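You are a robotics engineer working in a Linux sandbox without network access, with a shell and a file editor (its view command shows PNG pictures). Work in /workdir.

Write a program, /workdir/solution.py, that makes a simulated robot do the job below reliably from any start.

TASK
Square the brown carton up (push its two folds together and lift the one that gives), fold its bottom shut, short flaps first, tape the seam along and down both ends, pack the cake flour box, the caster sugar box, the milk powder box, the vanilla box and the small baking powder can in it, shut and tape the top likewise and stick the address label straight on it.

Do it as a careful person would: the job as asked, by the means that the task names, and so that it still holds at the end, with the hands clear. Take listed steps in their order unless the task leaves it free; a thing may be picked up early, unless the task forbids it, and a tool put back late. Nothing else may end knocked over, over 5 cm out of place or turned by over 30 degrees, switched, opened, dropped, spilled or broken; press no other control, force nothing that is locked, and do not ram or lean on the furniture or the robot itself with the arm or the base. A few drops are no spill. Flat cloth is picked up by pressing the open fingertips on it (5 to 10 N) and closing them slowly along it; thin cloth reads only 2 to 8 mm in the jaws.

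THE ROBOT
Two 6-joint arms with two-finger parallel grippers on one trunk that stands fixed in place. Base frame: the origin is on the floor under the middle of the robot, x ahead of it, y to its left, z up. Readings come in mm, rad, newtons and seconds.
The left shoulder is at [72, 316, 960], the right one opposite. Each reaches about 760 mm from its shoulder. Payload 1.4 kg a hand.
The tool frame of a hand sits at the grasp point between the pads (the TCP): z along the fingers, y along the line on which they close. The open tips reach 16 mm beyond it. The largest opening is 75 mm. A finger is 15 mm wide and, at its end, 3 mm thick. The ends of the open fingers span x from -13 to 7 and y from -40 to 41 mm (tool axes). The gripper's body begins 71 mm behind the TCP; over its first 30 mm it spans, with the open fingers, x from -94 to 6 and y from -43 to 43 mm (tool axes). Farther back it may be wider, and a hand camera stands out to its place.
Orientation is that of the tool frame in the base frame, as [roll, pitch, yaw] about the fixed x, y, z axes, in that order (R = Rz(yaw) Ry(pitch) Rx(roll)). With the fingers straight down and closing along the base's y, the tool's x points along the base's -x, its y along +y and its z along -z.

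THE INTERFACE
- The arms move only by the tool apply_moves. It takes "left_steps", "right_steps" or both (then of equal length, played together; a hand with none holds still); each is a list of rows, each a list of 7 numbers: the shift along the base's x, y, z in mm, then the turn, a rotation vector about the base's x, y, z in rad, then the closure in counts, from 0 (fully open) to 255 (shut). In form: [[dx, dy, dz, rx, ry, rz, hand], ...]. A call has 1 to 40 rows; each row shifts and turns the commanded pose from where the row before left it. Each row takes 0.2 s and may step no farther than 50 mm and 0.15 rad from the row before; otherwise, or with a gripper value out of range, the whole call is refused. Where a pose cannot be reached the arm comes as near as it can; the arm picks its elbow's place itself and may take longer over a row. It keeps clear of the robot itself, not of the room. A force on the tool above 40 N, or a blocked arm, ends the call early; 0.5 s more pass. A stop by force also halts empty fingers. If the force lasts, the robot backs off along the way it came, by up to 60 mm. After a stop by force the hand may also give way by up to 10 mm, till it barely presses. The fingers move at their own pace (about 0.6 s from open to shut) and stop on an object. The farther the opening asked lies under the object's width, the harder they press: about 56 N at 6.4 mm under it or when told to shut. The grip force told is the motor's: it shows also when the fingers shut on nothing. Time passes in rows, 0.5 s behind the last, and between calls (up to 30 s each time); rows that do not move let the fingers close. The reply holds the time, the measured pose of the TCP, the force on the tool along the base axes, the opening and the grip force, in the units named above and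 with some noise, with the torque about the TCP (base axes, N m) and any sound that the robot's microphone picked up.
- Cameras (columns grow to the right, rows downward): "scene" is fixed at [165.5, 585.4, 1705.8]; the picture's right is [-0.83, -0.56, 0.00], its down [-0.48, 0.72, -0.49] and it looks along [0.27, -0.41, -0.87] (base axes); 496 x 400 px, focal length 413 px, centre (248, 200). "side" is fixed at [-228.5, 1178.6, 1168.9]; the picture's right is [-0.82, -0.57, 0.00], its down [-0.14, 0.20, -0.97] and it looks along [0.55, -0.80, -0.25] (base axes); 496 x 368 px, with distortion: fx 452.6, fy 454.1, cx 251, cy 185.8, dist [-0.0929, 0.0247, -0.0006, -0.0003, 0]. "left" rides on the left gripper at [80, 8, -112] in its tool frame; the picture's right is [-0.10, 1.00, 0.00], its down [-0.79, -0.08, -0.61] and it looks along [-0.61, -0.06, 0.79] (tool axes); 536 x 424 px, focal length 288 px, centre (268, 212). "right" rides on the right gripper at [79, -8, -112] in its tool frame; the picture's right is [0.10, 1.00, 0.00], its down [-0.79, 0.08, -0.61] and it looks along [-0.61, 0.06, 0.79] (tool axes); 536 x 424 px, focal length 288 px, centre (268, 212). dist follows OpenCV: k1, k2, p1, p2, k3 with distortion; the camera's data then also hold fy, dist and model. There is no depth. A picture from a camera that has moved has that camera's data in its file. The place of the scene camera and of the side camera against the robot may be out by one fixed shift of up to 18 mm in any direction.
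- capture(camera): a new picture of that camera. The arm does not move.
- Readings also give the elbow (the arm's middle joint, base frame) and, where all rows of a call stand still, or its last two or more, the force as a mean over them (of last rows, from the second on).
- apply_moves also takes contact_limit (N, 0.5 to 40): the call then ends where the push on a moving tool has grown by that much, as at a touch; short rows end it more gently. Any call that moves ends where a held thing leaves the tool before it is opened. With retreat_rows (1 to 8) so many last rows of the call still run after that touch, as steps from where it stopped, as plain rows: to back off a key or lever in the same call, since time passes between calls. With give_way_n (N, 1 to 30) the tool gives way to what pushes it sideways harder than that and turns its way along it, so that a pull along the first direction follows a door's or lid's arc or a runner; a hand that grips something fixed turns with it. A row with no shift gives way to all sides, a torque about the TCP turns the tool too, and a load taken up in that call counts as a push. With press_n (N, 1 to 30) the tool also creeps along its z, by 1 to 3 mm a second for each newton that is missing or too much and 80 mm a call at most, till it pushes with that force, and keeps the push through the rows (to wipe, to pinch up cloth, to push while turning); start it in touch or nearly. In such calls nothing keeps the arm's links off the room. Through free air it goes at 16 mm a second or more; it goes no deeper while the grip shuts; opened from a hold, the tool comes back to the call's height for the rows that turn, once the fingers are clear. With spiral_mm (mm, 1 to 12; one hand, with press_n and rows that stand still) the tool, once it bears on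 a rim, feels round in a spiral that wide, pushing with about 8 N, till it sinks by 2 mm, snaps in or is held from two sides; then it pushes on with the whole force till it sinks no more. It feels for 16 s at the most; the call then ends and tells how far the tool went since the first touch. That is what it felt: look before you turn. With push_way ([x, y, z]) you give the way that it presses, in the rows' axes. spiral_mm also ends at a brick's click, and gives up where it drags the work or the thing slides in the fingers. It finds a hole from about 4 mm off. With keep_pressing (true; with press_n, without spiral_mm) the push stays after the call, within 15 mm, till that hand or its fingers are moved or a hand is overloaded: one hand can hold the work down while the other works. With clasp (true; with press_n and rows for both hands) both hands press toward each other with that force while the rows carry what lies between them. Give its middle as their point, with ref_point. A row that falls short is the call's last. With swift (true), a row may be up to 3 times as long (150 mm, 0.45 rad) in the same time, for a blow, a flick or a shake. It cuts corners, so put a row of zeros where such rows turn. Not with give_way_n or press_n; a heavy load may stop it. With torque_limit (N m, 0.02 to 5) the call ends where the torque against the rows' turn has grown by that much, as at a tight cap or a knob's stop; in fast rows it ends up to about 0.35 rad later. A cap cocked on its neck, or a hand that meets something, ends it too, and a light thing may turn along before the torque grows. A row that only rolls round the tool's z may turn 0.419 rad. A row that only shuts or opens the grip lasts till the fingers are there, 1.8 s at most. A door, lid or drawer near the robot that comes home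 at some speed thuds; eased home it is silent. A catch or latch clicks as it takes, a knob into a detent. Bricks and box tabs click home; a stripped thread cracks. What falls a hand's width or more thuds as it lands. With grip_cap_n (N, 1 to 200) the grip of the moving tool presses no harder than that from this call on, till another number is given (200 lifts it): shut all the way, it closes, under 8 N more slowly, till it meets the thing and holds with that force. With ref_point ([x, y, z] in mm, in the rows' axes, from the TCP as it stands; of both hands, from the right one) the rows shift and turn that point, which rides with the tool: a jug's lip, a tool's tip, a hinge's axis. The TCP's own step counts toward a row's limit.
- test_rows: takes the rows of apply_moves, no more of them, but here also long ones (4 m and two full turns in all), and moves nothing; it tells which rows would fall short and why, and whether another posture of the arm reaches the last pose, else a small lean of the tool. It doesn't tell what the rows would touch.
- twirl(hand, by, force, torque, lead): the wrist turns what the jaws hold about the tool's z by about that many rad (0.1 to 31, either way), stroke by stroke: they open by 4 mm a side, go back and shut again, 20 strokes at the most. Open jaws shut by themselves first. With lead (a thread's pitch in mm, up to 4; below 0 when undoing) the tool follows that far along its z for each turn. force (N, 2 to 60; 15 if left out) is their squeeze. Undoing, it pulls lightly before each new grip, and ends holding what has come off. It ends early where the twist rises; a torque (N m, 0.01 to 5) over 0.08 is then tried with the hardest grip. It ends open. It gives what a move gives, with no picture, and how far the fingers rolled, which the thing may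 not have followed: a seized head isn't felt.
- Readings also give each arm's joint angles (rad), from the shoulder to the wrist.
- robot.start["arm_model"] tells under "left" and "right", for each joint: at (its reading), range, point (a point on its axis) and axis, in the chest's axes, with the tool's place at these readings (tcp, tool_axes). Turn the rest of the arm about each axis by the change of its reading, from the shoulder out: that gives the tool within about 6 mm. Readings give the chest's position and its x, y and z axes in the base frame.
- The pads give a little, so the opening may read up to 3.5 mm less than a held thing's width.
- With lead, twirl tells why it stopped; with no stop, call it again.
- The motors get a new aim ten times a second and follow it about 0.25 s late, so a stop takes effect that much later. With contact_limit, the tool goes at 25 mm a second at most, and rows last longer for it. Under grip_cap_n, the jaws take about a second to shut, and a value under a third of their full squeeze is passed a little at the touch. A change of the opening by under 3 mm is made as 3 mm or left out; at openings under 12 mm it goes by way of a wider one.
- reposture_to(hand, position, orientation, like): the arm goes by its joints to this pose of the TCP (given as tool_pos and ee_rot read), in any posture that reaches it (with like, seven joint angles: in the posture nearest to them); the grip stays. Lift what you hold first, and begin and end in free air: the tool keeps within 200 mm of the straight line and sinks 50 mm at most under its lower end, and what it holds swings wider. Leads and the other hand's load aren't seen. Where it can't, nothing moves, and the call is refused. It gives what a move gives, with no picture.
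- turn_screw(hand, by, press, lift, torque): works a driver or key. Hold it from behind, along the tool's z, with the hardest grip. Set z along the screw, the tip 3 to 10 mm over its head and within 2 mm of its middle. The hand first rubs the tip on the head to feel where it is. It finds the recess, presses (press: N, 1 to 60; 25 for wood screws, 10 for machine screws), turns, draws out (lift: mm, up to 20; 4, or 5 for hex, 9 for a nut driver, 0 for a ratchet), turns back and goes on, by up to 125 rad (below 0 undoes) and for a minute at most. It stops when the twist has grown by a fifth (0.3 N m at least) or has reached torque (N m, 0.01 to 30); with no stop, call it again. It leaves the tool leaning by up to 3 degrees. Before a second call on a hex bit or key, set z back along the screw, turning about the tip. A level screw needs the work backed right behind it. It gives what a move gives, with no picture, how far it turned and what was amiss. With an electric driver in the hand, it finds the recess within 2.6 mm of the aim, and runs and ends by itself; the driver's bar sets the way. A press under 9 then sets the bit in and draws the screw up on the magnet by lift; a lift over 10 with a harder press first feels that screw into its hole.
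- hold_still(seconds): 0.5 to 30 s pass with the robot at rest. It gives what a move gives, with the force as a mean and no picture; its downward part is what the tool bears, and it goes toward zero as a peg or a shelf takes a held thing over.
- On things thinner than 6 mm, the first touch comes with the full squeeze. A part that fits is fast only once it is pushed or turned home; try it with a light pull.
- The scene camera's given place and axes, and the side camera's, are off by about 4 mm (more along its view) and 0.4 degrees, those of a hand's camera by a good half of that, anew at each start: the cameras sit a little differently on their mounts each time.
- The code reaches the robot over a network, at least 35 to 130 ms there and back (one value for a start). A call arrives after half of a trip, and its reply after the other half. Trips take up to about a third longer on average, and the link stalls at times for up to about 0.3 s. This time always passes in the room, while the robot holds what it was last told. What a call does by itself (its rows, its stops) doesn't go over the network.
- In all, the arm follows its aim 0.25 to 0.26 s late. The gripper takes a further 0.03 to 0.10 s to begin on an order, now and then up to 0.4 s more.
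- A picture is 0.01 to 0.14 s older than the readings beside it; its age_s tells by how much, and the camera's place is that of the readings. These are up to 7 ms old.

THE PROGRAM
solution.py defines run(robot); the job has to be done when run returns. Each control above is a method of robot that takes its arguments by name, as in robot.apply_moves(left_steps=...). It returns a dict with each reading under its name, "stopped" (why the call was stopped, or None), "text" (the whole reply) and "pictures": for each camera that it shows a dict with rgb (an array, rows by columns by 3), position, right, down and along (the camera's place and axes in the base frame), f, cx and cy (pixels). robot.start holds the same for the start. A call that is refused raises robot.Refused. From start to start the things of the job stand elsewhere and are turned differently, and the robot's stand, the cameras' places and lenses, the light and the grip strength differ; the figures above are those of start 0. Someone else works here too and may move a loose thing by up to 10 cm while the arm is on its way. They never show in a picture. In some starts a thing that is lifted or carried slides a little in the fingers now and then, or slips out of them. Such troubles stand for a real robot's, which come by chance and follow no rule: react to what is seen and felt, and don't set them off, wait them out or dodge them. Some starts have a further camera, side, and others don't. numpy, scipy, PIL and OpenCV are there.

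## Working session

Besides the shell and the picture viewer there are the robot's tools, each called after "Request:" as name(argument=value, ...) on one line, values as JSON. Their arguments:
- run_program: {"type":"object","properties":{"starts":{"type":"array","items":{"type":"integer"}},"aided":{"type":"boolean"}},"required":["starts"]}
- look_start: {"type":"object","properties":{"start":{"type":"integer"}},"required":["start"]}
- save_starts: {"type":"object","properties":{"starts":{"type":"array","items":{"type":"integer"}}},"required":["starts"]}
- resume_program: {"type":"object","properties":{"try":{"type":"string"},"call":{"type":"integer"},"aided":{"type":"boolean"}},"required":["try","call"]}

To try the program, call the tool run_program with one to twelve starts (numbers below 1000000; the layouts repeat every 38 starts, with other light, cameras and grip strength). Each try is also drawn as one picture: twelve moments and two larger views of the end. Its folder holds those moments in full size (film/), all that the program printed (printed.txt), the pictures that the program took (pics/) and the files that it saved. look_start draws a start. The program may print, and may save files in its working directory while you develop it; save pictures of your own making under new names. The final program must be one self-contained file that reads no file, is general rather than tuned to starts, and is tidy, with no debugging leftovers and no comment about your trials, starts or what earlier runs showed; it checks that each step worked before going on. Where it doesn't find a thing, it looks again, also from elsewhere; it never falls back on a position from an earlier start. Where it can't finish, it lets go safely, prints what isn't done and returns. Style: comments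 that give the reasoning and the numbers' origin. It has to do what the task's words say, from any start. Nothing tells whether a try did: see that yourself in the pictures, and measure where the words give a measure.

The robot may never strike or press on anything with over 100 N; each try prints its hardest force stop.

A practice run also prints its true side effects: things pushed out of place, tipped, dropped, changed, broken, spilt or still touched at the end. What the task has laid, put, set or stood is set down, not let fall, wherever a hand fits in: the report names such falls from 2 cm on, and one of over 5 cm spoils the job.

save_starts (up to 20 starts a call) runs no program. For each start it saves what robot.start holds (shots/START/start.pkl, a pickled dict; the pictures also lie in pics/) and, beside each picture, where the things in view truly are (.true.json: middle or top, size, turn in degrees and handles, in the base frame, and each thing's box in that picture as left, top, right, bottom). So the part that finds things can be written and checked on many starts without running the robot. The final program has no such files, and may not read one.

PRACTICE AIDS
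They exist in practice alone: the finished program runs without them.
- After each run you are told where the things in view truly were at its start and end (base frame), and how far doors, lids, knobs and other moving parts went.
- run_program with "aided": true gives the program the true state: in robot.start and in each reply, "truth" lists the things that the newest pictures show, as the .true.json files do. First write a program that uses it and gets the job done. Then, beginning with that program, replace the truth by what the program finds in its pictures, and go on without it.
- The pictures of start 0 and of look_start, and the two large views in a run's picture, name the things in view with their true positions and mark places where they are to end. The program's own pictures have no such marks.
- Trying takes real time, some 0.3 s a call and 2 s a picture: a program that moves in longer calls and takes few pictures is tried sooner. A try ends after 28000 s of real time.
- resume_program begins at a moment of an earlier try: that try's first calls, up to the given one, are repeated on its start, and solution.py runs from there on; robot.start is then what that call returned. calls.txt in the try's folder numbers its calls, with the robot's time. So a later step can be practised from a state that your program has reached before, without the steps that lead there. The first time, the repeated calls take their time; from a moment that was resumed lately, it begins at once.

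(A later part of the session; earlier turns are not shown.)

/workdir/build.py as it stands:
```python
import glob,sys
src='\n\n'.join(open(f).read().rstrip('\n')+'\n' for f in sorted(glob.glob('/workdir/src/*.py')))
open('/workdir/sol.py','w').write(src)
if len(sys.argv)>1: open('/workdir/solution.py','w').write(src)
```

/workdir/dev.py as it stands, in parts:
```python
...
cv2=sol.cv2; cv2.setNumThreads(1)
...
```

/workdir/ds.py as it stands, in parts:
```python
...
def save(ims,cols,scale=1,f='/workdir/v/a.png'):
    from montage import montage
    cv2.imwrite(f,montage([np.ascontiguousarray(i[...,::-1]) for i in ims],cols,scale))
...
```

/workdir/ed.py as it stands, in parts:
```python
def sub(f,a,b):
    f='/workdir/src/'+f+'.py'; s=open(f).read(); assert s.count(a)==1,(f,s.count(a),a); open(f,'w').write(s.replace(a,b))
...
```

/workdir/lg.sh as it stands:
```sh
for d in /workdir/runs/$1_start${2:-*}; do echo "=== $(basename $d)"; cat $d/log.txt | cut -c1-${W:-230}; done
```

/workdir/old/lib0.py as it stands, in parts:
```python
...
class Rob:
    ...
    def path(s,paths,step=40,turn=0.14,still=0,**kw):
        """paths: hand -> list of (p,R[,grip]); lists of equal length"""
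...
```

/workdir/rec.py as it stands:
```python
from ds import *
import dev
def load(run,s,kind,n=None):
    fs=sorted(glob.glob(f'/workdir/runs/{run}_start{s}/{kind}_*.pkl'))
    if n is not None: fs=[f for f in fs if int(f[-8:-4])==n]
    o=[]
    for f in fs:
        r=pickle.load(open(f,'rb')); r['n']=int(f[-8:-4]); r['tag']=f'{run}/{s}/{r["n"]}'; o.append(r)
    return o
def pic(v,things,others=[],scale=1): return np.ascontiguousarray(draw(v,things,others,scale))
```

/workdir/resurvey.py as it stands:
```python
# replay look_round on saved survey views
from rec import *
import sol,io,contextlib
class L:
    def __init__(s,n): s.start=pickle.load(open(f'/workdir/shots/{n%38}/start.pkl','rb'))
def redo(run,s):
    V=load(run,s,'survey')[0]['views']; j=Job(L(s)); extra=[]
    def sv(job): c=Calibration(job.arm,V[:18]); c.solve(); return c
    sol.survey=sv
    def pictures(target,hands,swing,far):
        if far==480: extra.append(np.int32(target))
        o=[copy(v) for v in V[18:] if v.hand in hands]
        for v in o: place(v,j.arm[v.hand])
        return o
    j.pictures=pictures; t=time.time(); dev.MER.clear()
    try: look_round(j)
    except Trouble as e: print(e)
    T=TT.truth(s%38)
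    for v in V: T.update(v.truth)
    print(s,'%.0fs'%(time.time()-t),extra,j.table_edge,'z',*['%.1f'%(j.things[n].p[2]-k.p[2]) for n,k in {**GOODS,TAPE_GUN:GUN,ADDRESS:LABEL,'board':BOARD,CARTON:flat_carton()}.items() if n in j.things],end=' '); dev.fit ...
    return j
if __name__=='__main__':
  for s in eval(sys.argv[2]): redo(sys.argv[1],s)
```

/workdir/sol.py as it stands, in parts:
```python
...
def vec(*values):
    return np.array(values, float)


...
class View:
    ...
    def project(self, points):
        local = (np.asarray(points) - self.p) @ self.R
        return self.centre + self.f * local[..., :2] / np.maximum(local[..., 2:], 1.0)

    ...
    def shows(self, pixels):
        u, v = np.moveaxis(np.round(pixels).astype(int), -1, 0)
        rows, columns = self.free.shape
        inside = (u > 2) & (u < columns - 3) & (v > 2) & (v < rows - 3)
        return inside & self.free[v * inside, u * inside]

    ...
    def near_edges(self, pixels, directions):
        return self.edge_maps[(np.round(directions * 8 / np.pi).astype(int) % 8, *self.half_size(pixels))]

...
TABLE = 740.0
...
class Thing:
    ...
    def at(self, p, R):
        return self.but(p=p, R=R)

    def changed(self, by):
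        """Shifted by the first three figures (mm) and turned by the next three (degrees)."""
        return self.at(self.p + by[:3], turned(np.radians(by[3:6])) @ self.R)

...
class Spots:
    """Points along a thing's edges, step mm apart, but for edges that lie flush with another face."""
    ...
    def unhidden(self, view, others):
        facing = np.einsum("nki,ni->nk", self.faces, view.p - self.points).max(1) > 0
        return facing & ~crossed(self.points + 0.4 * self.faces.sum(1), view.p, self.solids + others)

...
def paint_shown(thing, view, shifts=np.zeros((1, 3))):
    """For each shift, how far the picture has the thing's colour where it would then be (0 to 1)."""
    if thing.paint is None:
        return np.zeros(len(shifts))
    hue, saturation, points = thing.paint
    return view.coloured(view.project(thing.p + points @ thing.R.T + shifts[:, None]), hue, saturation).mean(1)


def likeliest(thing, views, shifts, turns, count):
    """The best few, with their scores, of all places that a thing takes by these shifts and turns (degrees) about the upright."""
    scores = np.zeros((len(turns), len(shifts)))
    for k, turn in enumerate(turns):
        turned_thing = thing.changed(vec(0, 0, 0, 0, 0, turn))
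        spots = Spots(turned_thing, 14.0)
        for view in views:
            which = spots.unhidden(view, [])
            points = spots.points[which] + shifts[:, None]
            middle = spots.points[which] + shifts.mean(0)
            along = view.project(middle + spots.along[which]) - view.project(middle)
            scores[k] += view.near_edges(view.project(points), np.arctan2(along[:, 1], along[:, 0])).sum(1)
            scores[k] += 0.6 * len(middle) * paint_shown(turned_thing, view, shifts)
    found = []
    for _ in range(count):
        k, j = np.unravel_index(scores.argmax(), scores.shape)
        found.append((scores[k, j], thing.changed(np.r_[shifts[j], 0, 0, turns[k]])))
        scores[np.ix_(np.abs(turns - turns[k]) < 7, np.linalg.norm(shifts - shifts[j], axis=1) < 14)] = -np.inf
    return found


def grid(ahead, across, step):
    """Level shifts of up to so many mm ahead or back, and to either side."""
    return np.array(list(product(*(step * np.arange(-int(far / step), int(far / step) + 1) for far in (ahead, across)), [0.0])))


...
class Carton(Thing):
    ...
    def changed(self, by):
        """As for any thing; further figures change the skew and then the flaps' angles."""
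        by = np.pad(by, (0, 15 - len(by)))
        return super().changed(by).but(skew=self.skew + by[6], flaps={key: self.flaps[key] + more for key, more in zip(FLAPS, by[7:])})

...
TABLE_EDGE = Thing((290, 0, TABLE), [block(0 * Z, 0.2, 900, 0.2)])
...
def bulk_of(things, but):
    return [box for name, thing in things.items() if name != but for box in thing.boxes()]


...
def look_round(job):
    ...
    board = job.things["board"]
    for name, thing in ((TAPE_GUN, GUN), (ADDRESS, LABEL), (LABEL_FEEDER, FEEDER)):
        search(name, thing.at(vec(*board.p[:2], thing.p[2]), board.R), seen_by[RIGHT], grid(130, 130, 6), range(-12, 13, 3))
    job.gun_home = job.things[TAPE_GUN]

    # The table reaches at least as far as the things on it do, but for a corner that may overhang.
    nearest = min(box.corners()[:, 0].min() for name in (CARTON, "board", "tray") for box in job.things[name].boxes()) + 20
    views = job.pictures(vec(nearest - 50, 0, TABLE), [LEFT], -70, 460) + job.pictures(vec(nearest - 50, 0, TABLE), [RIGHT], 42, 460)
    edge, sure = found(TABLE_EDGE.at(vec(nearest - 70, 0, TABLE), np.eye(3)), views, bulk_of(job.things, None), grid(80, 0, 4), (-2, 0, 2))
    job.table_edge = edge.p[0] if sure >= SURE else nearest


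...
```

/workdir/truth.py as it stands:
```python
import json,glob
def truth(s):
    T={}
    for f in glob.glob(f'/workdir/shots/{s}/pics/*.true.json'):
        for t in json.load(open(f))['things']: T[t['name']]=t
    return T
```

```bash
cd /workdir && export OPENBLAS_NUM_THREADS=1 && ls runs/*/survey_*.pkl | wc -l && ls runs/*/survey_*.pkl | sed 's/runs\///; s/\/survey.*//' | tr '\n' ' ' && cat > t_rank.py <<'E'
from rec import *
def maps(thing,views,shifts,turns):
    E=np.zeros((len(turns),len(shifts))); C=E.copy(); N=E.copy()
    for k,turn in enumerate(turns):
        t=thing.changed(vec(0,0,0,0,0,turn)); spots=Spots(t,14.)
        for view in views:
            which=spots.unhidden(view,[]); points=spots.points[which]+shifts[:,None]; middle=spots.points[which]+shifts.mean(0)
            along=view.project(middle+spots.along[which])-view.project(middle); px=view.project(points)
            E[k]+=view.near_edges(px,np.arctan2(along[:,1],along[:,0])).sum(1); C[k]+=len(middle)*paint_shown(t,view,shifts); N[k]+=view.shows(px).sum(1)
    return E,C,N,len(spots.points)
seen=set()
for f in sorted(glob.glob('runs/*/survey_*.pkl'),reverse=True):
    s=int(f.split('start')[1].split('/')[0])
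    if s in seen: continue
    seen.add(s); r=pickle.load(open(f,'rb')); V=[v for v in r['views'][:18] if v.hand=='left']
    if s==116: r['things'][VANILLA]=GOODS[VANILLA].at(vec(270,312,752),rot(Z,90)); r['things'][CAN]=GOODS[CAN].at(vec(304,214,760),np.eye(3))
    o=''
    for n in GOODS:
        if n not in r['things']: continue
        sh=grid(260,260,8 if n!=CAN else 4); tu=np.arange(0,180 if n!=CAN else 1,10.)
        E,C,N,n0=maps(GOODS[n],V,sh,tu); near=np.linalg.norm((GOODS[n].p+sh-r['things'][n].p)[:,:2],axis=1)
        o+=' | '+n.split()[-2][:4]
        for S in (E+.6*C,(E+.6*C)/(N+n0),(E+1.2*C)/(N+n0),(E+1.2*C)/np.sqrt(N+n0)):
            o+=' %.1f'%(S[:,near<14].max()/S[:,near>45].max())
    print(s,o,flush=True)
E
python3 - < t_rank.py
```

```text
53
068_start10 068_start17 068_start3 068_start36 069_start10 069_start17 069_start3 069_start36 071_start10 071_start17 071_start36 071_start5 072_start36 072_start38 072_start40 072_start42 072_start48 072_start56 072_start60 072_start61 072_start67 072_start68 073_start1 073_start20 073_start36 073_start7 074_start1 074_start36 074_start7 075_start101 075_start106 075_start111 075_start76 075_start81 075_start86 075_start91 075_start96 077_start101 077_start106 077_start111 077_start81 077_start86 077_start91 078_start101 078_start106 078_start111 078_start81 081_start101 081_start106 081_start111 081_start116 081_start121 081_start81 81  | flou 1.6 1.8 1.9 1.8 | suga 1.9 2.2 2.1 1.9 | powd 2.0 2.2 2.2 2.1 | vani 2.1 2.4 2.4 2.5 | powd 2.5 2.7 3.8 3.7
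121  | flou 1.9 2.1 2.1 2.0 | suga 1.9 2.2 2.1 2.0 | powd 1.5 1.8 1.7 1.7 | vani 1.9 2.3 2.0 2.0 | powd 1.9 2.4 3.4 3.0
116  | flou 1.9 1.7 1.6 1.7 | suga 2.4 2.4 2.2 2.2 | powd 1.4 2.4 2.6 2.4 | vani 0.9 1.7 1.9 1.9 | powd 1.1 2.1 2.9 2.2
111  | flou 1.8 1.7 1.7 2.0 | suga 2.3 2.2 2.0 2.1 | powd 2.0 1.8 1.5 1.6 | vani 2.1 2.1 1.9 1.9 | powd 2.6 2.9 4.4 4.2
106  | flou 2.0 1.7 1.6 1.8 | suga 2.0 1.9 1.7 1.9 | powd 2.5 2.4 2.1 2.1 | vani 1.7 1.8 2.0 2.0 | powd 3.1 3.5 5.0 5.6
101  | flou 2.0 2.1 2.0 2.0 | suga 2.4 2.6 2.4 2.3 | powd 1.5 2.0 2.1 2.1 | vani 1.7 2.4 2.6 2.7 | powd 1.4 2.3 3.2 2.5
91  | flou 2.2 1.9 1.8 2.0 | suga 2.2 2.0 1.9 2.0 | powd 1.7 2.3 2.3 2.3 | vani 1.8 2.1 2.0 2.0 | powd 1.9 2.5 2.9 2.6
86  | flou 1.6 1.7 1.5 1.4 | suga 2.6 2.6 2.3 2.3 | powd 1.9 1.9 1.6 1.8 | vani 1.2 1.6 2.2 1.9 | powd 2.2 2.3 2.7 2.9
96  | flou 1.9 2.0 1.9 2.0 | suga 2.3 2.3 2.0 2.0 | powd 2.1 2.4 2.5 2.6 | vani 1.3 1.4 1.2 1.5 | powd 1.8 2.5 3.6 3.0
76  | flou 1.7 1.8 1.7 1.6 | suga 2.0 2.1 1.9 1.8 | powd 2.3 2.1 2.0 2.1 | vani 1.9 1.7 1.6 1.7 | powd 2.9 2.9 2.9 2.9
7  | flou 1.7 2.0 1.9 1.8 | suga 1.7 2.0 1.8 1.7 | powd 2.2 2.7 2.7 2.8 | vani 1.7 1.9 1.7 1.7 | powd 1.9 2.5 3.7 3.1
36  | flou 1.8 1.5 1.5 1.6 | suga 2.7 2.6 2.2 2.3 | powd 2.3 2.4 2.2 2.1 | vani 1.9 2.0 1.7 1.8 | powd 2.7 2.9 4.5 4.5
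1  | flou 1.4 1.6 1.6 1.6 | suga 2.0 1.7 1.6 1.9 | powd 1.6 2.1 1.8 2.2 | vani 1.5 1.8 1.7 2.0 | powd 3.3 3.7 5.4 5.4
20  | flou 1.6 1.9 1.8 1.8 | suga 2.3 2.3 2.1 2.1 | powd 2.2 2.6 2.8 2.9 | vani 1.3 1.5 1.4 1.6 | powd 1.9 2.7 4.0 3.3
68  | flou 2.0 1.8 1.7 1.9 | suga 2.1 2.0 1.8 1.9 | powd 2.4 2.3 2.0 2.0 | vani 2.1 2.3 2.0 2.0 | powd 3.0 3.3 5.4 5.2
67  | flou 2.1 2.2 2.0 2.1 | suga 2.1 2.3 2.2 2.0 | powd 2.3 2.4 2.5 2.6 | vani 1.9 2.5 2.2 2.2 | powd 1.9 2.4 3.2 2.9
61  | flou 1.7 1.8 1.8 1.8 | suga 1.7 2.0 1.9 1.7 | powd 2.5 2.5 2.6 2.6 | vani 2.3 2.2 1.9 1.9 | powd 2.7 2.7 3.9 3.9
60  | flou 1.0 1.5 1.6 1.3 | suga 1.7 1.7 1.5 1.8 | powd 2.3 2.2 2.8 2.7 | vani 1.7 1.7 1.6 1.7 | powd 2.2 2.4 3.8 3.6
56  | flou 1.3 1.8 1.8 1.7 | suga 1.8 1.8 1.6 1.9 | powd 2.1 2.2 2.4 2.4 | vani 2.1 1.8 1.7 1.9 | powd 1.5 2.3 3.6 2.9
48  | flou 2.0 2.1 2.0 1.9 | suga 2.4 2.3 2.1 2.2 | powd 2.4 2.4 2.3 2.2 | vani 1.7 2.3 2.0 2.0 | powd 2.1 2.2 2.8 2.8
42  | flou 1.9 2.0 1.9 2.0 | suga 2.3 2.1 1.9 2.0 | powd 2.9 2.8 2.8 2.8 | vani 1.5 1.9 2.0 2.0 | powd 1.8 1.9 2.4 2.4
40  | flou 2.0 1.8 1.7 1.8 | suga 1.8 1.9 1.8 1.8 | powd 1.7 2.8 2.5 2.4 | vani 0.9 1.7 1.5 1.8 | powd 1.1 1.8 2.9 2.4
38  | flou 1.9 2.0 1.7 1.7 | suga 2.1 2.1 1.8 1.8 | powd 2.0 1.9 1.7 1.8 | vani 2.2 1.9 1.8 1.9 | powd 2.6 2.6 2.5 2.5
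5  | flou 1.9 2.0 2.0 2.1 | suga 2.0 2.3 2.2 2.1 | powd 1.7 1.9 1.9 1.9 | vani 2.1 2.4 2.1 2.2 | powd 2.3 2.4 3.4 3.3
17  | flou 2.0 1.7 1.5 1.6 | suga 1.9 1.8 1.5 1.6 | powd 2.1 2.3 2.2 2.1 | vani 1.8 1.8 1.6 1.6 | powd 2.8 2.9 4.4 4.2
10  | flou 1.8 1.9 1.8 1.7 | suga 2.5 2.5 2.2 2.2 | powd 2.6 2.5 2.4 2.6 | vani 1.7 2.4 2.5 2.5 | powd 2.4 2.5 3.5 3.5
3  | flou 1.7 1.8 1.7 1.7 | suga 2.5 2.4 2.1 2.3 | powd 2.0 2.2 2.0 1.9 | vani 1.9 2.1 1.9 1.9 | powd 2.9 3.2 4.5 4.9
```

```bash
cd /workdir && export OPENBLAS_NUM_THREADS=1 && python3 - <<'E'
import truth as TT
base=None
for s in range(38):
    T=TT.truth(s)
    std=('brown carton','cake','caster','milk','vanilla','small baking','address','label feeder','red tape','tape board','white goods')
    x=[(n,t.get('centre'),t.get('size')) for n,t in T.items() if not n.startswith(std)]
    if x: print(s,x, 'tray',T.get('white goods tray',{}).get('centre'),T.get('white goods tray',{}).get('yaw'),'board',T['tape board']['centre'])
E
cat reloc.py mock.py mall.sh
```

```text
# re-run the first-stage search of locate on saved carton records
from rec import *
import sol
def recs(runs,stands=True):
    for run in runs:
        for d in sorted(glob.glob(f'/workdir/runs/{run}_start*')):
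            for r in load(run,d.split('start')[-1],'loc'):
                if r['name']==CARTON and r['true'] is not None and r['guesses'][0].stands==stands and r['views']: yield r
def tc(r): return fix(r["true"])
def fix(c):
    if not hasattr(c,'taped'): c.taped=tuple(e for e in (UP,DOWN) if c.flaps[e,NEAR]>84)
    return c
def test(runs,part,jit=0,show=False):
    rng=np.random.default_rng(1); bad=n=0; t0=time.time(); E=[]
    for r in list(recs(runs))[part::2]:
        views=r['views'][:2]; o=bulk_of(r['things'],CARTON); g=fix(r['guesses'][0])
        if jit: g=fix(r['true']).but(flaps=g.flaps,taped=g.taped).changed(rng.uniform(-1,1,7)*[25,25,2,0,0,9,3 if g.firm else 15])
        c,m=found(g,views,o,grid(36,36,6),range(-12,13,3)); d,b=dev.differ(c,r['true']); n+=1; bad+=b; E.append(m)
        if b or show: print(r['tag'],'m%.2f'%m,d)
    print(bad,'bad of',n,'%.1fs each'%((time.time()-t0)/n),'merit',np.round(np.percentile(E,[0,10,50]),2)*100)
def unfolded(c,v):
    # the top with both end walls folded up beside it
    s,a=np.meshgrid(np.arange(190,-190,-1.),np.arange(80,-80,-1.)); h=113.5
    P=c.top+np.clip(s,-h,h)[...,None]*c.along+a[...,None]*c.away-np.maximum(np.abs(s)-h,0)[...,None]*Z
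    uv=v.project(P).astype(np.float32); im=cv2.remap(v.rgb,uv[...,0],uv[...,1],cv2.INTER_CUBIC)
    n=np.where((np.abs(s)>h)[...,None],np.sign(s)[...,None]*c.along,Z); ok=(((v.p-P)*n).sum(-1)>0)&v.shows(uv)
    return im*ok[...,None]
# dry run on a layout: the arms go exactly where they are aimed and things are where they are expected
import sys,time,traceback,pickle
from lay import *
import sol
class Link:
    def __init__(s,n): s.start=pickle.load(open(f'/workdir/shots/{n}/start.pkl','rb')); s.t=0; s.n=0
    def hold_still(s,seconds): s.t+=seconds
VERB=len(sys.argv)>2 and sys.argv[2]=='v'
class Mock(Job):
    def send(s,rows,**k):
        for h in rows:
            a=s.arm[h]; a.grip=rows[h][-1][2]; a.command=rows[h][-1][:2]; a.q=a.reading_for(a.aim); a.read_pose=pose_at(h,a.q); a.width=75*(1-a.grip/255)
            if a.held is not None and h==LEFT: a.width=s.w
        s.heard='rip'
        s.link.t+=.2*len(rows[h])+.6; s.link.n+=1
    def settle(s,*a,**k): pass
    def look(s,h): s.pics+=1; return Link.__new__(Link)
    def confirm(s,n,*h): s.pics+=len(h)
    def locate(s,name,*g,hands=SIDE):
        g=g[0] if g else s.things[name]; s.note(name,g); s.pictures(g.p+20*Z,[h for h in hands if s.arm[h].held is None]); return g
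    def best_place(s,*a):
        s.np=getattr(s,'np',0)+1; return Job.best_place(s,*a)
    def choose(s,work,thing=None):
        e,c=s.best_choice(work,thing or s.carton); s.eases.append((round(e),sys._getframe(1).f_code.co_name.replace('<dictcomp>',sys._getframe(2).f_code.co_name),c)); return c
    def follow(s,paths,*a,**k):
        for i in range(len(next(iter(paths.values())))):
            B={h:(arm.balls(joints_for(h,*paths[h][i][:2])[0]) if h in paths else arm.balls()) for h,arm in s.arm.items()}
            f=sys._getframe(1)
            while f.f_code.co_name in('lead','lead_both','shift','travel','approach','pictures','locate'): f=f.f_back
            w={'l|r':apartness(B[LEFT],B[RIGHT])-20}
            for h in paths:
                for n,b in s.room.things.items():
                    if n not in(CARTON,'table') and n not in GOODS and not(n in(TAPE_GUN,'board') and 'gun' in f.f_code.co_name) and not(n in(ADDRESS,LABEL_FEEDER) and 'label' in f.f_code.co_name) and not(n=='tray' and f.f_code.co_name=='pack'): w[h[0]+'|'+n]=gaps(B[h],b).min()
            for n,v in w.items():
                if v<2: key=f.f_code.co_name+':'+n; s.near[key]=min(s.near.get(key,9),round(v))
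        return Job.follow(s,paths,*a,**k)
    def attempt(s,what,step,*a,**k): return step()
sol.require=lambda g,t:None if g or not any(w in str(t) for w in('cannot get','no place','no room')) else (_ for _ in ()).throw(Trouble(t))
sol.measure_hold=lambda job:None
sol.measure_label=lambda job,hold:(job.pictures(job.arm[RIGHT].point(hold[0]),[LEFT],0,330),hold)[1]
sol.found=lambda t,*a:(t,1.)
sol.fitted=lambda t,s,v,*a:(t,v)
sol.tape_on=lambda v,p,*a:np.full(len(p),sys._getframe(1).f_code.co_name!='find_rolled')
way0=sol.way_in
def _way(job,name):
    r=way0(job,name); lean,pitch,offset=r[:3]; panels=job.carton.boxes()
    boxes=[Box(p.p+38*p.R[:,1],p.R,p.size+76*Y) for p in panels[:4]+panels[8:]]+[b for k in job.packed for b in slot(job.carton,k).boxes()]
    poses=lowering(job.carton,name,lean,(pitch,offset),(0,25,50,80,110,185))
    gap=min(gaps(arm_balls(LEFT,joints_for(LEFT,*p)[0],size_of(name)[1]+6),boxes).min() for p in poses[:-1]); reach=min(job.arm[LEFT].room(p) for p in poses)
    pick=best_picking(job,name,pitch,offset,{CARTON:job.carton})[0]
    if VERB or gap<0 or reach<.04 or pick<3: job.near['%s%s g%.0f r%.0f p'%(name.split()[-2],tuple(int(x) for x in r),gap,100*reach)]=pick
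    return r
sol.way_in=_way
slide0=sol.slide_carton
def _slide(job,goal): job.near['SLIDE@%s'%sys._getframe(2).f_code.co_name]=np.linalg.norm(goal.p-job.carton.p); slide0(job,goal)
sol.slide_carton=_slide
def dry(n,upto=99):
    j=Mock(Link(n)); j.pics=0; j.w=40; j.eases=[]; j.near={}; th=layout(n); j.table_edge=th.pop('edge').p[0]; t0=time.time()
    for k,t in th.items(): j.note({'gun':TAPE_GUN,'label':ADDRESS,'feeder':LABEL_FEEDER}.get(k,k),t)
    j.gun_home=j.things[TAPE_GUN]
    for h in SIDE: j.arm[h].aim=survey_pose(h,*SURVEY[-1])
    out=['from %.0f,%.0f,%.0f'%(*j.carton.p[:2],azimuth(j.carton.along))]
    for name,step in STEPS[1:upto]:
        t=time.time()
        try: step(j)
        except Trouble as e: out.append('FAIL %s: %s @%s'%(step.__name__,e,[f.name for f in traceback.extract_tb(sys.exc_info()[2]) if f.name not in('<lambda>','attempt','dry')][1:])); break
        c=j.carton; s='%.0f,%.0f,%.0f'%(*c.p[:2],azimuth(c.along))
        if VERB: print(step.__name__,s,'%.0fs'%(time.time()-t),j.link.n,j.link.t)
        if step.__name__ in('erect_carton','stand_carton','set_upright','shut_top','stick_label'): out.append(s)
    print(n,'e%.0f'%j.table_edge,*out,'| low',*['%s%s=%d'%(f,'' if not VERB else c,e) for e,f,c in j.eases if e<6 or VERB],'| near',*['%s=%d'%k for k in j.near.items()],'| %.0fs'%(time.time()-t0),*([j.link.n,j.link.t,j.pics] if VERB else []),flush=True)
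    return j
if __name__=='__main__':
    for n in eval(sys.argv[1]): dry(n,int(os.environ.get('UPTO',99)))
cd /workdir; export OPENBLAS_NUM_THREADS=1; python3 build.py; rm -f v/m0.txt v/m1.txt
python3 mock.py "list(${1:-range(38)})[::2]" > v/m0.txt 2>&1 &
python3 mock.py "list(${1:-range(38)})[1::2]" > v/m1.txt 2>&1; wait; cat v/m0.txt v/m1.txt | sort -n
```

```bash
cd /workdir && export OPENBLAS_NUM_THREADS=1 && cat truth.py; python3 - <<'E'
from rec import *
seen=set()
for f in sorted(glob.glob('runs/*/survey_*.pkl'),reverse=True):
    s=int(f.split('start')[1].split('/')[0])
    if s in seen: continue
    seen.add(s); r=pickle.load(open(f,'rb')); T={}
    for v in r['views']: T.update(getattr(v,'truth',{}))
    std=('brown carton','cake','caster','milk','vanilla','small baking','address','label feeder','red tape','tape board','white goods')
    x=[(n,t.get('centre'),t.get('size')) for n,t in T.items() if not n.startswith(std)]
    print(s,s%38,len(T),x, 'tray',T.get('white goods tray',{}).get('centre'),T.get('white goods tray',{}).get('yaw'))
E
python3 - <<'E'
import sys; sys.path.insert(0,'/workdir')
import json,glob
std=('brown carton','cake','caster','milk','vanilla','small baking','address','label feeder','red tape','tape board','white goods')
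for s in range(38):
    o={}
    for f in glob.glob(f'/workdir/shots/{s}/pics/*.true.json'):
        d=json.load(open(f)); d=d if isinstance(d,list) else d.get('things',d)
        for t in d:
            if not t['name'].startswith(std): o[t['name']]=(t.get('centre'),t.get('size'))
    if o: print(s,o)
E
```

```text
import json,glob
def truth(s):
    T={}
    for f in glob.glob(f'/workdir/shots/{s}/pics/*.true.json'):
        for t in json.load(open(f))['things']: T[t['name']]=t
    return T
81 5 22 [] tray [495.0, 425.0, 746.0] -90.0
121 7 21 [] tray [445.0, 425.0, 746.0] -90.0
116 2 23 [('checked tea towel', [607.0, 475.0, 762.0], None), ('small blue tray', [605.0, 475.0, 760.0], [150.0, 170.0, 40.0])] tray [395.0, 275.0, 746.0] -90.0
111 35 22 [] tray [383.0, 392.0, 746.0] -177.0
106 30 22 [] tray [434.0, 345.0, 746.0] 176.0
101 25 21 [] tray [419.0, 363.0, 746.0] -92.0
91 15 21 [] tray [399.0, 488.0, 746.0] 172.0
86 10 22 [] tray [528.0, 293.0, 746.0] -91.0
96 20 21 [] tray [395.0, 425.0, 746.0] -90.0
76 0 22 [] tray [497.0, 439.0, 746.0] 18.0
7 7 22 [] tray [445.0, 425.0, 746.0] -90.0
36 36 22 [] tray [437.0, 441.0, 746.0] -170.0
1 1 22 [] tray [333.0, 496.0, 746.0] 9.0
20 20 21 [] tray [395.0, 425.0, 746.0] -90.0
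68 30 22 [] tray [434.0, 345.0, 746.0] 176.0
67 29 22 [] tray [424.0, 400.0, 746.0] -80.0
61 23 22 [] tray [495.0, 475.0, 746.0] -90.0
60 22 22 [] tray [323.0, 392.0, 746.0] -177.0
56 18 25 [('checked tea towel', [607.0, 524.0, 762.0], None), ('small blue tray', [605.0, 525.0, 760.0], [150.0, 170.0, 40.0])] tray [303.0, 435.0, 746.0] -178.0
48 10 22 [] tray [528.0, 294.0, 746.0] -91.0
42 4 21 [] tray [496.0, 318.0, 746.0] -90.0
40 2 24 [('checked tea towel', [607.0, 474.0, 762.0], None)] tray [395.0, 275.0, 746.0] -90.0
38 0 22 [] tray [497.0, 439.0, 746.0] 18.0
5 5 22 [] tray [495.0, 425.0, 746.0] -90.0
17 17 22 [] tray [468.0, 437.0, 746.0] -177.0
10 10 22 [] tray [528.0, 294.0, 746.0] -91.0
3 3 22 [] tray [435.0, 462.0, 746.0] 166.0
```

```bash
cd /workdir && export OPENBLAS_NUM_THREADS=1 && cat ed.py lay.py && python3 - <<'E'
from rec import *
ims=[]
for s,e in ((121,232),(101,230),(111,213),(81,288)):
    r=load('081',s,'survey')[0]; V=r['views'][-2:]
    for v in V:
        ims.append(pic(v,[TABLE_EDGE.at(vec(e,0,TABLE),np.eye(3))]))
save(ims,2,1)
E
```

```text
def sub(f,a,b):
    f='/workdir/src/'+f+'.py'; s=open(f).read(); assert s.count(a)==1,(f,s.count(a),a); open(f,'w').write(s.replace(a,b))
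def cut(f,a,b,new):
    """replace from the start of a up to the start of b (None: end)"""
    f='/workdir/src/'+f+'.py'; s=open(f).read(); assert s.count(a)==1,(f,s.count(a),a); i=s.index(a); j=len(s) if b is None else s.index(b,i+1); open(f,'w').write(s[:i]+new+s[j:])
from ds import *
LE={**pickle.load(open('/workdir/v/lay0.pkl','rb')),**pickle.load(open('/workdir/v/lay1.pkl','rb'))}
def layout(s):
    T=TT.truth(s); th={}; l,e=LE[s]
    th['leaflet']=LEAFLET.at(l.p,l.R); th['edge']=TABLE_EDGE.at(e.p,np.eye(3))
    i=T.get('brown carton'); 
    if i: m,yaw=vec(*i['centre']),i['yaw']
    else:
        i=T['brown carton inside']; yaw=i['yaw']; m=vec(*i['top'])-rot(Z,yaw+90)@vec(-44.5,0,0)
    u=rot(Z,yaw+90)@X; m=m-75*cross(Z,u); th['carton']=flat(m[0],m[1],yaw+90)
    l=T['address label']; p,G=vec(*l['centre'][:2],0),rot(Z,l['yaw']+90)
    for n,k,o in (('label',LABEL,(0,0)),('feeder',FEEDER,(30.5,0)),('gun',GUN,(89,147)),('board',BOARD,(85,72))): th[n]=k.at(p+G@vec(*o,k.p[2]),G)
    for n,k in GOODS.items():
        t=T.get('small '+n if n==CAN else n)
        if t: th[n]=k.at(vec(*t['centre']),rot(Z,t['yaw']))
    t=T.get('white goods tray') or dict(T['cake flour box'],centre=[*np.mean([th[n].p[:2] for n in GOODS if n in th],0),746]); th['tray']=TRAY.at(vec(*t['centre']),rot(Z,t['yaw']))
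    return th
def plot(th,size=(300,220),extra=[]):
    im=np.full((size[1],size[0],3),255,np.uint8); k=size[0]/1400
    px=lambda p:np.int32(np.column_stack([size[0]/2-k*p[:,1],size[1]-k*p[:,0]]))
    for n,t in list(th.items())+extra:
        col={'c':(40,100,170),'l':(0,0,0),'g':(0,0,255),'e':(0,160,0)}.get(n[0],(160,100,0))
        for b in t.boxes(): cv2.polylines(im,[cv2.convexHull(px(b.corners()))],True,col,1)
    for h in (300,-300): cv2.circle(im,tuple(int(v) for v in px(np.array([[60,h,0.]]))[0]),int(525*k),(200,200,200),1)
    return im
if __name__=='__main__':
    from montage import montage
    ims=[]
    for s in range(38):
        im=plot(layout(s)); cv2.putText(im,str(s),(4,16),0,.55,(0,0,0),1); ims.append(im)
    cv2.imwrite('v/a.png',montage(ims,6,1))
```

View /workdir/v/a.png

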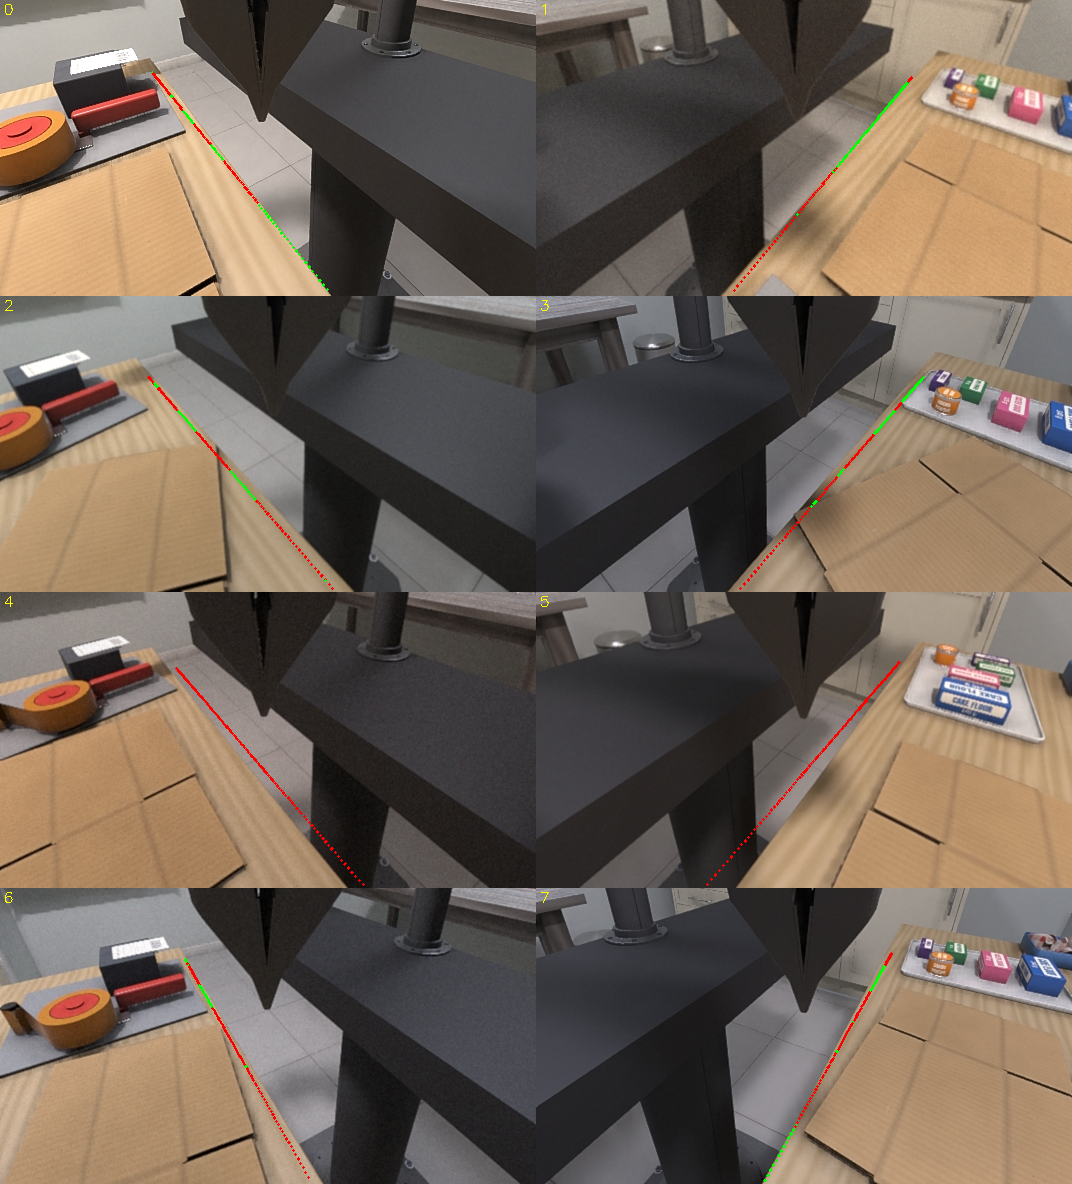

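```bash
cd /workdir && export OPENBLAS_NUM_THREADS=1 && python3 - <<'E'
from ed import *
sub('c_sight','''    scores = np.zeros((len(turns), len(shifts)))
''','''    scores, seen = np.zeros((2, len(turns), len(shifts)))
''')
sub('c_sight','''            points = spots.points[which] + shifts[:, None]
''','''            pixels = view.project(spots.points[which] + shifts[:, None])
''')
sub('c_sight','''view.near_edges(view.project(points), np.arctan2''','''view.near_edges(pixels, np.arctan2''')
sub('c_sight','''paint_shown(turned_thing, view, shifts)
    found = []
''','''paint_shown(turned_thing, view, shifts)
            seen[k] += view.shows(pixels).sum(1)
    # Else clutter that is in many pictures would outscore the thing where it is in few.
    scores /= seen + len(spots.points)
    found = []
''')
sub('g_job','''    edge, sure = found(TABLE_EDGE.at(vec(nearest - 70, 0, TABLE), np.eye(3)), views, bulk_of(job.things, None), grid(80, 0, 4), (-2, 0, 2))
''','''    # What shows nearer than 170 mm is the robot's own beam.
    places = np.outer(np.linspace(max(nearest - 150, 170), max(nearest + 10, 170), 41) - TABLE_EDGE.p[0], X)
    edge, sure = found(TABLE_EDGE, views, bulk_of(job.things, None), places, (-2, 0, 2))
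''')
E
python3 build.py; python3 resurvey.py 081 "[101,111,121,81,106]"; W=200 bash lg.sh 081 81 | tail -40; grep -n -A22 "tape_up_wall" runs/081_start81/moves.txt | sed -n 1,70p | cut -c1-170
```

```text
101 37s [] 218.53306471316395 z -1.3 -0.2 0.0 0.3 -0.8 3.2 0.0 -1.1 -0.7 frame [-13.4  -4.    0.8] can(-1,1) gun(-0,-1) flour(0,-0) sugar(-0,0) powder(0,0) vanilla(-0,1) label(1,-2) carton(0,-0)
111 36s [] 232.47065676530977 z -0.6 -0.4 -0.2 -0.5 -0.8 2.9 0.0 -1.4 -0.4 frame [-3.4 -0.3  0.6] can(-0,-0) gun(-2,-1) flour(-0,0) sugar(0,0) powder(0,1) vanilla(-0,1) label(1,-4) carton(0,-0)
121 35s [] 229.08730473058168 z -1.6 -0.8 -0.2 0.1 -0.9 1.8 0.0 -0.4 0.7 frame [-5.7 -0.8 -1.2] can(-1,0) gun(-2,-1) flour(1,1) sugar(0,1) powder(0,1) vanilla(-1,0) label(0,-1) carton(2,-0)
81 36s [] 283.12092547387607 z -1.2 -0.5 -0.5 -0.0 -2.7 2.9 0.0 -1.5 -0.2 frame [-1.3 -0.3  0.9] can(-2,0) gun(-1,-0) flour(1,0) sugar(0,0) powder(0,0) vanilla(-0,0) label(1,-1) carton(0,-0)
106 36s [] 285.8994172855767 z -0.3 -0.2 -0.5 -0.0 -0.6 1.3 0.0 -2.1 -0.2 frame [ 0.6 -2.5  2.6] can(-1,-0) gun(-1,0) flour(-0,0) sugar(0,0) powder(0,0) vanilla(0,0) label(1,-1) carton(0,0)
   tape .############   tape .####
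While trying to tape the seam's other half: the tape has not taken everywhere.
#338 look_again:4 carton (497,124,861) az124 sk87 90,90,90,90 m0.55/2v 1s d(2,1,-5) r(1,0,-0.2) sk-0 -0,-0,-0,-0
#341 find_gun:6 gun (582,-269,779) az-64 m0.94/1v 0s d(1,-3,2) yaw0.5 tilt0
   ! 366 tape_along_top:4 heard: snap, rip
#383 release_gun:4 gun (580,-267,779) az-64 m0.93/1v 0s d(2,-1,2) yaw-0.5 tilt0
#387 check_strip:2 carton (495,123,862) az124 sk87 90,90,90,90 m0.53/2v 1s d(1,1,-5) r(1,0,0.0) sk-1 -0,-0,-0,-0
   tape .############   tape .####
   tape .############   tape .####
   tape .############   tape .####
While trying to tape the seam's other half: the tape has not taken everywhere.
#401 look_again:4 carton (497,124,861) az124 sk87 90,90,90,90 m0.55/2v 1s d(2,2,-5) r(1,0,0.0) sk-0 -0,-0,-0,-0
#404 find_gun:6 gun (580,-268,779) az-63 m0.93/1v 0s d(2,-3,2) yaw-0.3 tilt0
   ! 429 tape_along_top:3 heard: snap, rip
#448 release_gun:4 gun (582,-268,779) az-64 m0.93/1v 0s d(1,-1,2) yaw0.5 tilt0
#452 check_strip:2 carton (496,123,862) az124 sk87 90,90,90,90 m0.54/2v 1s d(1,0,-5) r(1,1,-0.2) sk-1 -0,-0,-0,-0
   tape .############   tape .####
   tape .############   tape .####
   tape .############   tape .####
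While trying to tape the seam's other half: the tape has not taken everywhere.
#466 look_again:4 carton (497,124,861) az124 sk87 90,90,90,90 m0.55/2v 1s d(2,1,-5) r(1,0,-0.2) sk-0 -0,-0,-0,-0
#469 find_gun:6 gun (582,-269,779) az-64 m0.94/1v 0s d(1,-3,2) yaw0.5 tilt0
   ! 494 tape_along_top:4 heard: snap, rip
#510 release_gun:4 gun (581,-267,779) az-64 m0.93/1v 0s d(1,-2,2) yaw0.4 tilt0
#514 check_strip:2 carton (496,123,861) az124 sk87 90,90,90,90 m0.53/2v 1s d(1,0,-5) r(1,0,-0.2) sk-1 -0,-0,-0,-0
   tape .############   tape .####
   tape .############   tape .####
   tape .############   tape #####
While trying to tape the seam's other half: the tape has not taken everywhere.
#528 look_again:4 carton (497,124,861) az124 sk87 90,90,90,90 m0.55/2v 1s d(2,2,-5) r(1,0,-0.2) sk-0 -0,-0,-0,-0
#531 find_gun:6 gun (581,-269,779) az-64 m0.93/1v 0s d(1,-3,2) yaw0.4 tilt0
   ! 554 tape_along_top:3 heard: snap, rip
#573 release_gun:4 gun (581,-268,779) az-63 m0.94/1v 0s d(1,-2,2) yaw-0.2 tilt0
#577 check_strip:2 carton (496,123,861) az124 sk87 90,90,90,90 m0.53/2v 1s d(2,1,-5) r(1,1,-0.0) sk-1 -0,-0,-0,-0
   tape .############   tape .####
   tape .############   tape .####
   tape .############   tape .####
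While trying to tape the seam's other half: the tape has not taken everywhere.
#591 look_again:4 carton (496,124,861) az124 sk87 90,90,90,90 m0.56/2v 1s d(2,2,-5) r(1,0,-0.1) sk-0 -0,-0,-0,-0
FAILED taping the bottom Trouble("could not tape the seam's other half") ['tape_bottom:2927', 'tape_seam:2324', 'attempt:1564']
99:219 tape_up_wall:2  r[521 -43 864] e[ 1 -1 -4] r[0 0 0] F[ 5  1 -5] w21.8
100-   hold 220 m0.39 [-4.8 -1.   4.7]
101:221 tape_up_wall:7  r[522 -40 868] e[0 1 0] r[0 0 0] F[ 1  0 -3] w21.8
102-   ! 222 roll_braced:3 heard: rip
103-222 roll_braced:3  r[510 -18 870] e[-1  0  2] r[0 0 0] F[ 7 -6 -6] w21.8 l[407 164 916] e[0 0 0] r[1 0 0] F[-1  4 19] w41.2
104:   ! 223 tape_up_wall:11 heard: rip
105:223 tape_up_wall:11  r[508 -20 890] e[-3 -2 -1] r[0 1 0] F[ 3 -6 -9] w21.8
106-224 roll_braced:3  r[489  12 942] e[-4 -1  0] r[0 0 0] F[-4 -4 -6] w21.8 l[406 166 916] e[-1  1 -1] r[1 0 0] F[ 1  0 18] w41.2
107-225 tape_along_top:3  r[492  14 929] e[0 1 6] r[ 0 -1  0] F[ 1  0 -1] w21.8
108-   ! 226 tape_along_top:4 heard: rip
109-226 tape_along_top:4  r[492  13 930] e[-1  0  3] r[ 0 -1  0] F[-2 -2  1] w21.8
110-   ! 227 tape_along_top:13 heard: rip
111-227 tape_along_top:13  r[475  42 930] e[-1 -1  3] r[0 0 0] F[-2 -4  3] w21.8
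112-   ! 228 tape_along_top:13 heard: rip
113-228 tape_along_top:13  r[455  77 930] e[-2 -1  3] r[0 0 0] F[-2 -4  3] w21.8
114-229 tape_along_top:9  l[393 198 959] e[ 5 -1  3] r[ 0 -1  0] F[-2 -1 -1] w41.6
115-230 tape_along_top:10  l[331 470 973] e[2 0 1] r[ 0  0 -1] F[-3 -3 -3] w41.6
116-   ! 231 tape_along_top:13 heard: rip
117-231 tape_along_top:13  r[419 142 931] e[-7  7  4] r[1 1 0] F[-2 -4  2] w21.8
118-   ! 232 tape_along_top:14 heard: snap
119-232 tape_along_top:14  r[ 430  121 1030] e[-1 -4  1] r[0 0 0] F[ 1  0 -7] w21.8
120-233 put_gun_down:1  r[ 599 -414  848] e[-4 -2 -2] r[ 0  1 -1] F[-7 -1 -6] w21.8
121-   hold 234 m0.38 [-2.9 -1.6  6.1]
122-235 put_gun_down:4  r[ 601 -413  796] e[-2 -1  0] r[0 0 0] F[ 0  1 -2] w21.8
123-237 put_gun_down:6  r[ 601 -412  778] e[-1  0  0] r[0 0 0] F[ 1  0 -2] w21.8
124-238 put_gun_down:8  r[ 602 -412  779] e[-1  0 -1] r[0 0 0] F[-4 -1  1] w21.8
125-240 release_gun:3  r[ 610 -410  862] e[7 2 2] r[ 0 -2  0] F[ 0  0 -2] w49.8
126-241 release_gun:4  r[ 264 -334  938] e[ 3 -7  0] r[-1  0  1] F[4 0 2] w49.8
127-244 check_strip:2  l[ 291  122 1082] e[ 2 -1  1] r[-1  0  0] F[ 1  1 -3] w41.6 r[ 239 -188  960] e[ 1 -2 -3] r[0 0 0] F[ 1  0 -1] w0.0
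--
148:294 tape_up_wall:2  r[586   0 870] e[2 0 3] r[ 0 -1  0] F[ 0  0 -1] w21.8
149-   hold 295 m0.40 [-4.3 -0.9  5.7]
150:296 tape_up_wall:7  r[583  -1 869] e[1 1 2] r[0 0 0] F[ 3  0 -3] w21.8
151-299 roll_braced:3  r[566  19 858] e[-1  0 -9] r[-1  0  0] F[ 7 -7 -4] w21.8 l[447 191 916] e[-3 -2  0] r[ 0  1 -1] F[-3  4 20] w40.3
152:   ! 300 tape_up_wall:11 heard: rip
153:300 tape_up_wall:11  r[567  19 885] e[ 1  1 -6] r[0 0 0] F[ 4 -7 -8] w21.8
154-301 roll_braced:3  r[546  51 933] e[ 0  2 -8] r[0 0 0] F[-1 -1 -7] w21.8 l[446 192 915] e[-3 -1 -1] r[ 0  1 -1] F[-1  0 20] w40.3
155-302 tape_along_top:3  r[551  52 927] e[4 4 5] r[ 0 -1  0] F[ 1  0 -1] w21.8
156-303 tape_along_top:4  r[550  51 929] e[4 3 3] r[ 0 -1  0] F[-3 -2  3] w21.8
157-   ! 304 tape_along_top:13 heard: rip
158-304 tape_along_top:13  r[527  77 929] e[2 2 3] r[ 0 -1  1] F[-2 -4  3] w21.8
159-   ! 305 tape_along_top:13 heard: rip
160-305 tape_along_top:13  r[505 109 929] e[3 1 3] r[ 0 -1  1] F[-3 -5  3] w21.8
161-306 tape_along_top:9  l[432 226 957] e[5 0 1] r[ 0 -1  0] F[ 0 -1 -3] w40.3
162-307 tape_along_top:10  l[332 471 973] e[3 1 0] r[ 0 -1 -1] F[ 0  0 -2] w40.3
163-   ! 308 tape_along_top:13 heard: rip
164-308 tape_along_top:13  r[468 165 929] e[1 2 3] r[ 0 -1  1] F[-2 -4  2] w21.8
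165-   ! 309 tape_along_top:14 heard: snap
166-309 tape_along_top:14  r[ 478  150 1023] e[ 5 -2 -5] r[ 0  0 -1] F[ 0  0 -6] w21.8
167-310 put_gun_down:1  r[ 601 -412  849] e[-1  1 -1] r[0 0 0] F[-9 -1 -4] w21.8
168-   hold 311 m0.38 [-3.1 -1.1  6.5]
169-312 put_gun_down:4  r[ 602 -411  796] e[0 1 0] r[0 0 0] F[ 0 -1 -2] w21.8
170-314 put_gun_down:6  r[ 603 -412  778] e[0 0 0] r[0 0 0] F[ 0  0 -2] w21.8
171-315 put_gun_down:8  r[ 603 -412  780] e[1 0 0] r[0 0 0] F[-1  0  0] w21.8
172-317 release_gun:3  r[ 610 -411  864] e[8 1 4] r[ 0 -2  0] F[ 0  0 -1] w49.8
173-318 release_gun:4  r[ 264 -333  937] e[ 3 -6 -1] r[-1  0  1] F[4 0 3] w49.8
174-321 check_strip:2  l[ 335  136 1081] e[ 1 -2  2] r[ 0  0 -1] F[-3  1 -4] w40.3 r[ 282 -147  961] e[2 3 0] r[1 0 0] F[-4 -2 -3] w0.0
175-325 check_strip:5  l[328 469 972] e[-1  0  0] r[0 0 1] F[2 2 2] w0.0 r[ 514 -265  995] e[-3 -1  1] r[ 0  0 -1] F[-6 -1 -4] w0.0
--
189:357 tape_up_wall:2  r[582   0 870] e[1 1 4] r[ 0 -1  0] F[ 1  1 -2] w21.8
190-   hold 358 m0.39 [-3.4 -1.7  3.3]
191:359 tape_up_wall:7  r[583   0 872] e[2 1 6] r[ 1 -1  0] F[ 1  0 -3] w21.8
192-362 roll_braced:3  r[566  19 857] e[ 0 -1 -9] r[0 1 0] F[ 9 -6 -6] w21.8 l[446 194 915] e[-4 -1  0] r[0 1 0] F[-4  5 20] w39.9
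193:   ! 363 tape_up_wall:11 heard: rip
194:363 tape_up_wall:11  r[567  19 884] e[ 0 -1 -6] r[0 1 0] F[ 3 -8 -7] w21.8
195-364 roll_braced:3  r[543  51 931] e[-4  2 -9] r[-1  1  0] F[-1 -1 -8] w21.8 l[446 195 915] e[-4  0  0] r[0 1 0] F[-1  1 19] w39.9
196-365 tape_along_top:3  r[551  55 926] e[5 5 5] r[ 1 -1  0] F[ 1  0 -1] w21.8
197-366 tape_along_top:4  r[551  54 928] e[4 4 3] r[ 0 -1  0] F[-2 -2  2] w21.8
198-   ! 367 tape_along_top:13 heard: rip
199-367 tape_along_top:13  r[526  80 928] e[1 4 4] r[ 0 -1  0] F[-2 -3  3] w21.8
```

```bash
cd /workdir && export OPENBLAS_NUM_THREADS=1 && ls runs/081_start81/tape_* | tr '\n' ' '; python3 - <<'E'
from rec import *
fs=sorted(glob.glob('runs/081_start81/tape_*_1.pkl'))
ims=[]
for f in (fs[0],fs[3],fs[-1]):
    r=pickle.load(open(f,'rb')); pts,across,n=r['args']
    w=pickle.load(open(f.replace('_1.pkl','_0.pkl'),'rb'))['args'][0]
    for v in r['views']:
        k=4; im=cv2.resize(v.rgb,None,fx=k,fy=k,interpolation=cv2.INTER_CUBIC)
        for p in np.vstack([pts,w]):
            for o in (-14,14,-44,44): cv2.circle(im,tuple(int(x) for x in (v.project(p+o*across)+.5)*k),2,(0,255,0),-1)
        u,t=(v.project(pts[0])*k).astype(int); im=np.pad(im,((300,300),(300,300),(0,0)))
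        ims.append(im[t+300-170:t+300+170,u+300-230:u+300+230][::-1,::-1])
save(ims,3,1)
E
```

```text
runs/081_start81/tape_0250_0.pkl runs/081_start81/tape_0250_1.pkl runs/081_start81/tape_0327_0.pkl runs/081_start81/tape_0327_1.pkl runs/081_start81/tape_0330_0.pkl runs/081_start81/tape_0330_1.pkl runs/081_start81/tape_0333_0.pkl runs/081_start81/tape_0333_1.pkl runs/081_start81/tape_0390_0.pkl runs/081_start81/tape_0390_1.pkl runs/081_start81/tape_0393_0.pkl runs/081_start81/tape_0393_1.pkl runs/081_start81/tape_0396_0.pkl runs/081_start81/tape_0396_1.pkl runs/081_start81/tape_0455_0.pkl runs/081_start81/tape_0455_1.pkl runs/081_start81/tape_0458_0.pkl runs/081_start81/tape_0458_1.pkl runs/081_start81/tape_0461_0.pkl runs/081_start81/tape_0461_1.pkl runs/081_start81/tape_0517_0.pkl runs/081_start81/tape_0517_1.pkl runs/081_start81/tape_0520_0.pkl runs/081_start81/tape_0520_1.pkl runs/081_start81/tape_0523_0.pkl runs/081_start81/tape_0523_1.pkl runs/081_start81/tape_0580_0.pkl runs/081_start81/tape_0580_1.pkl runs/081_start81/tape_0583_0.pkl runs/081_start81/tape_0583_1.pkl runs/081_start81/tape_0586_0.pkl runs/081_start81/tape_0586_1.pkl 
```

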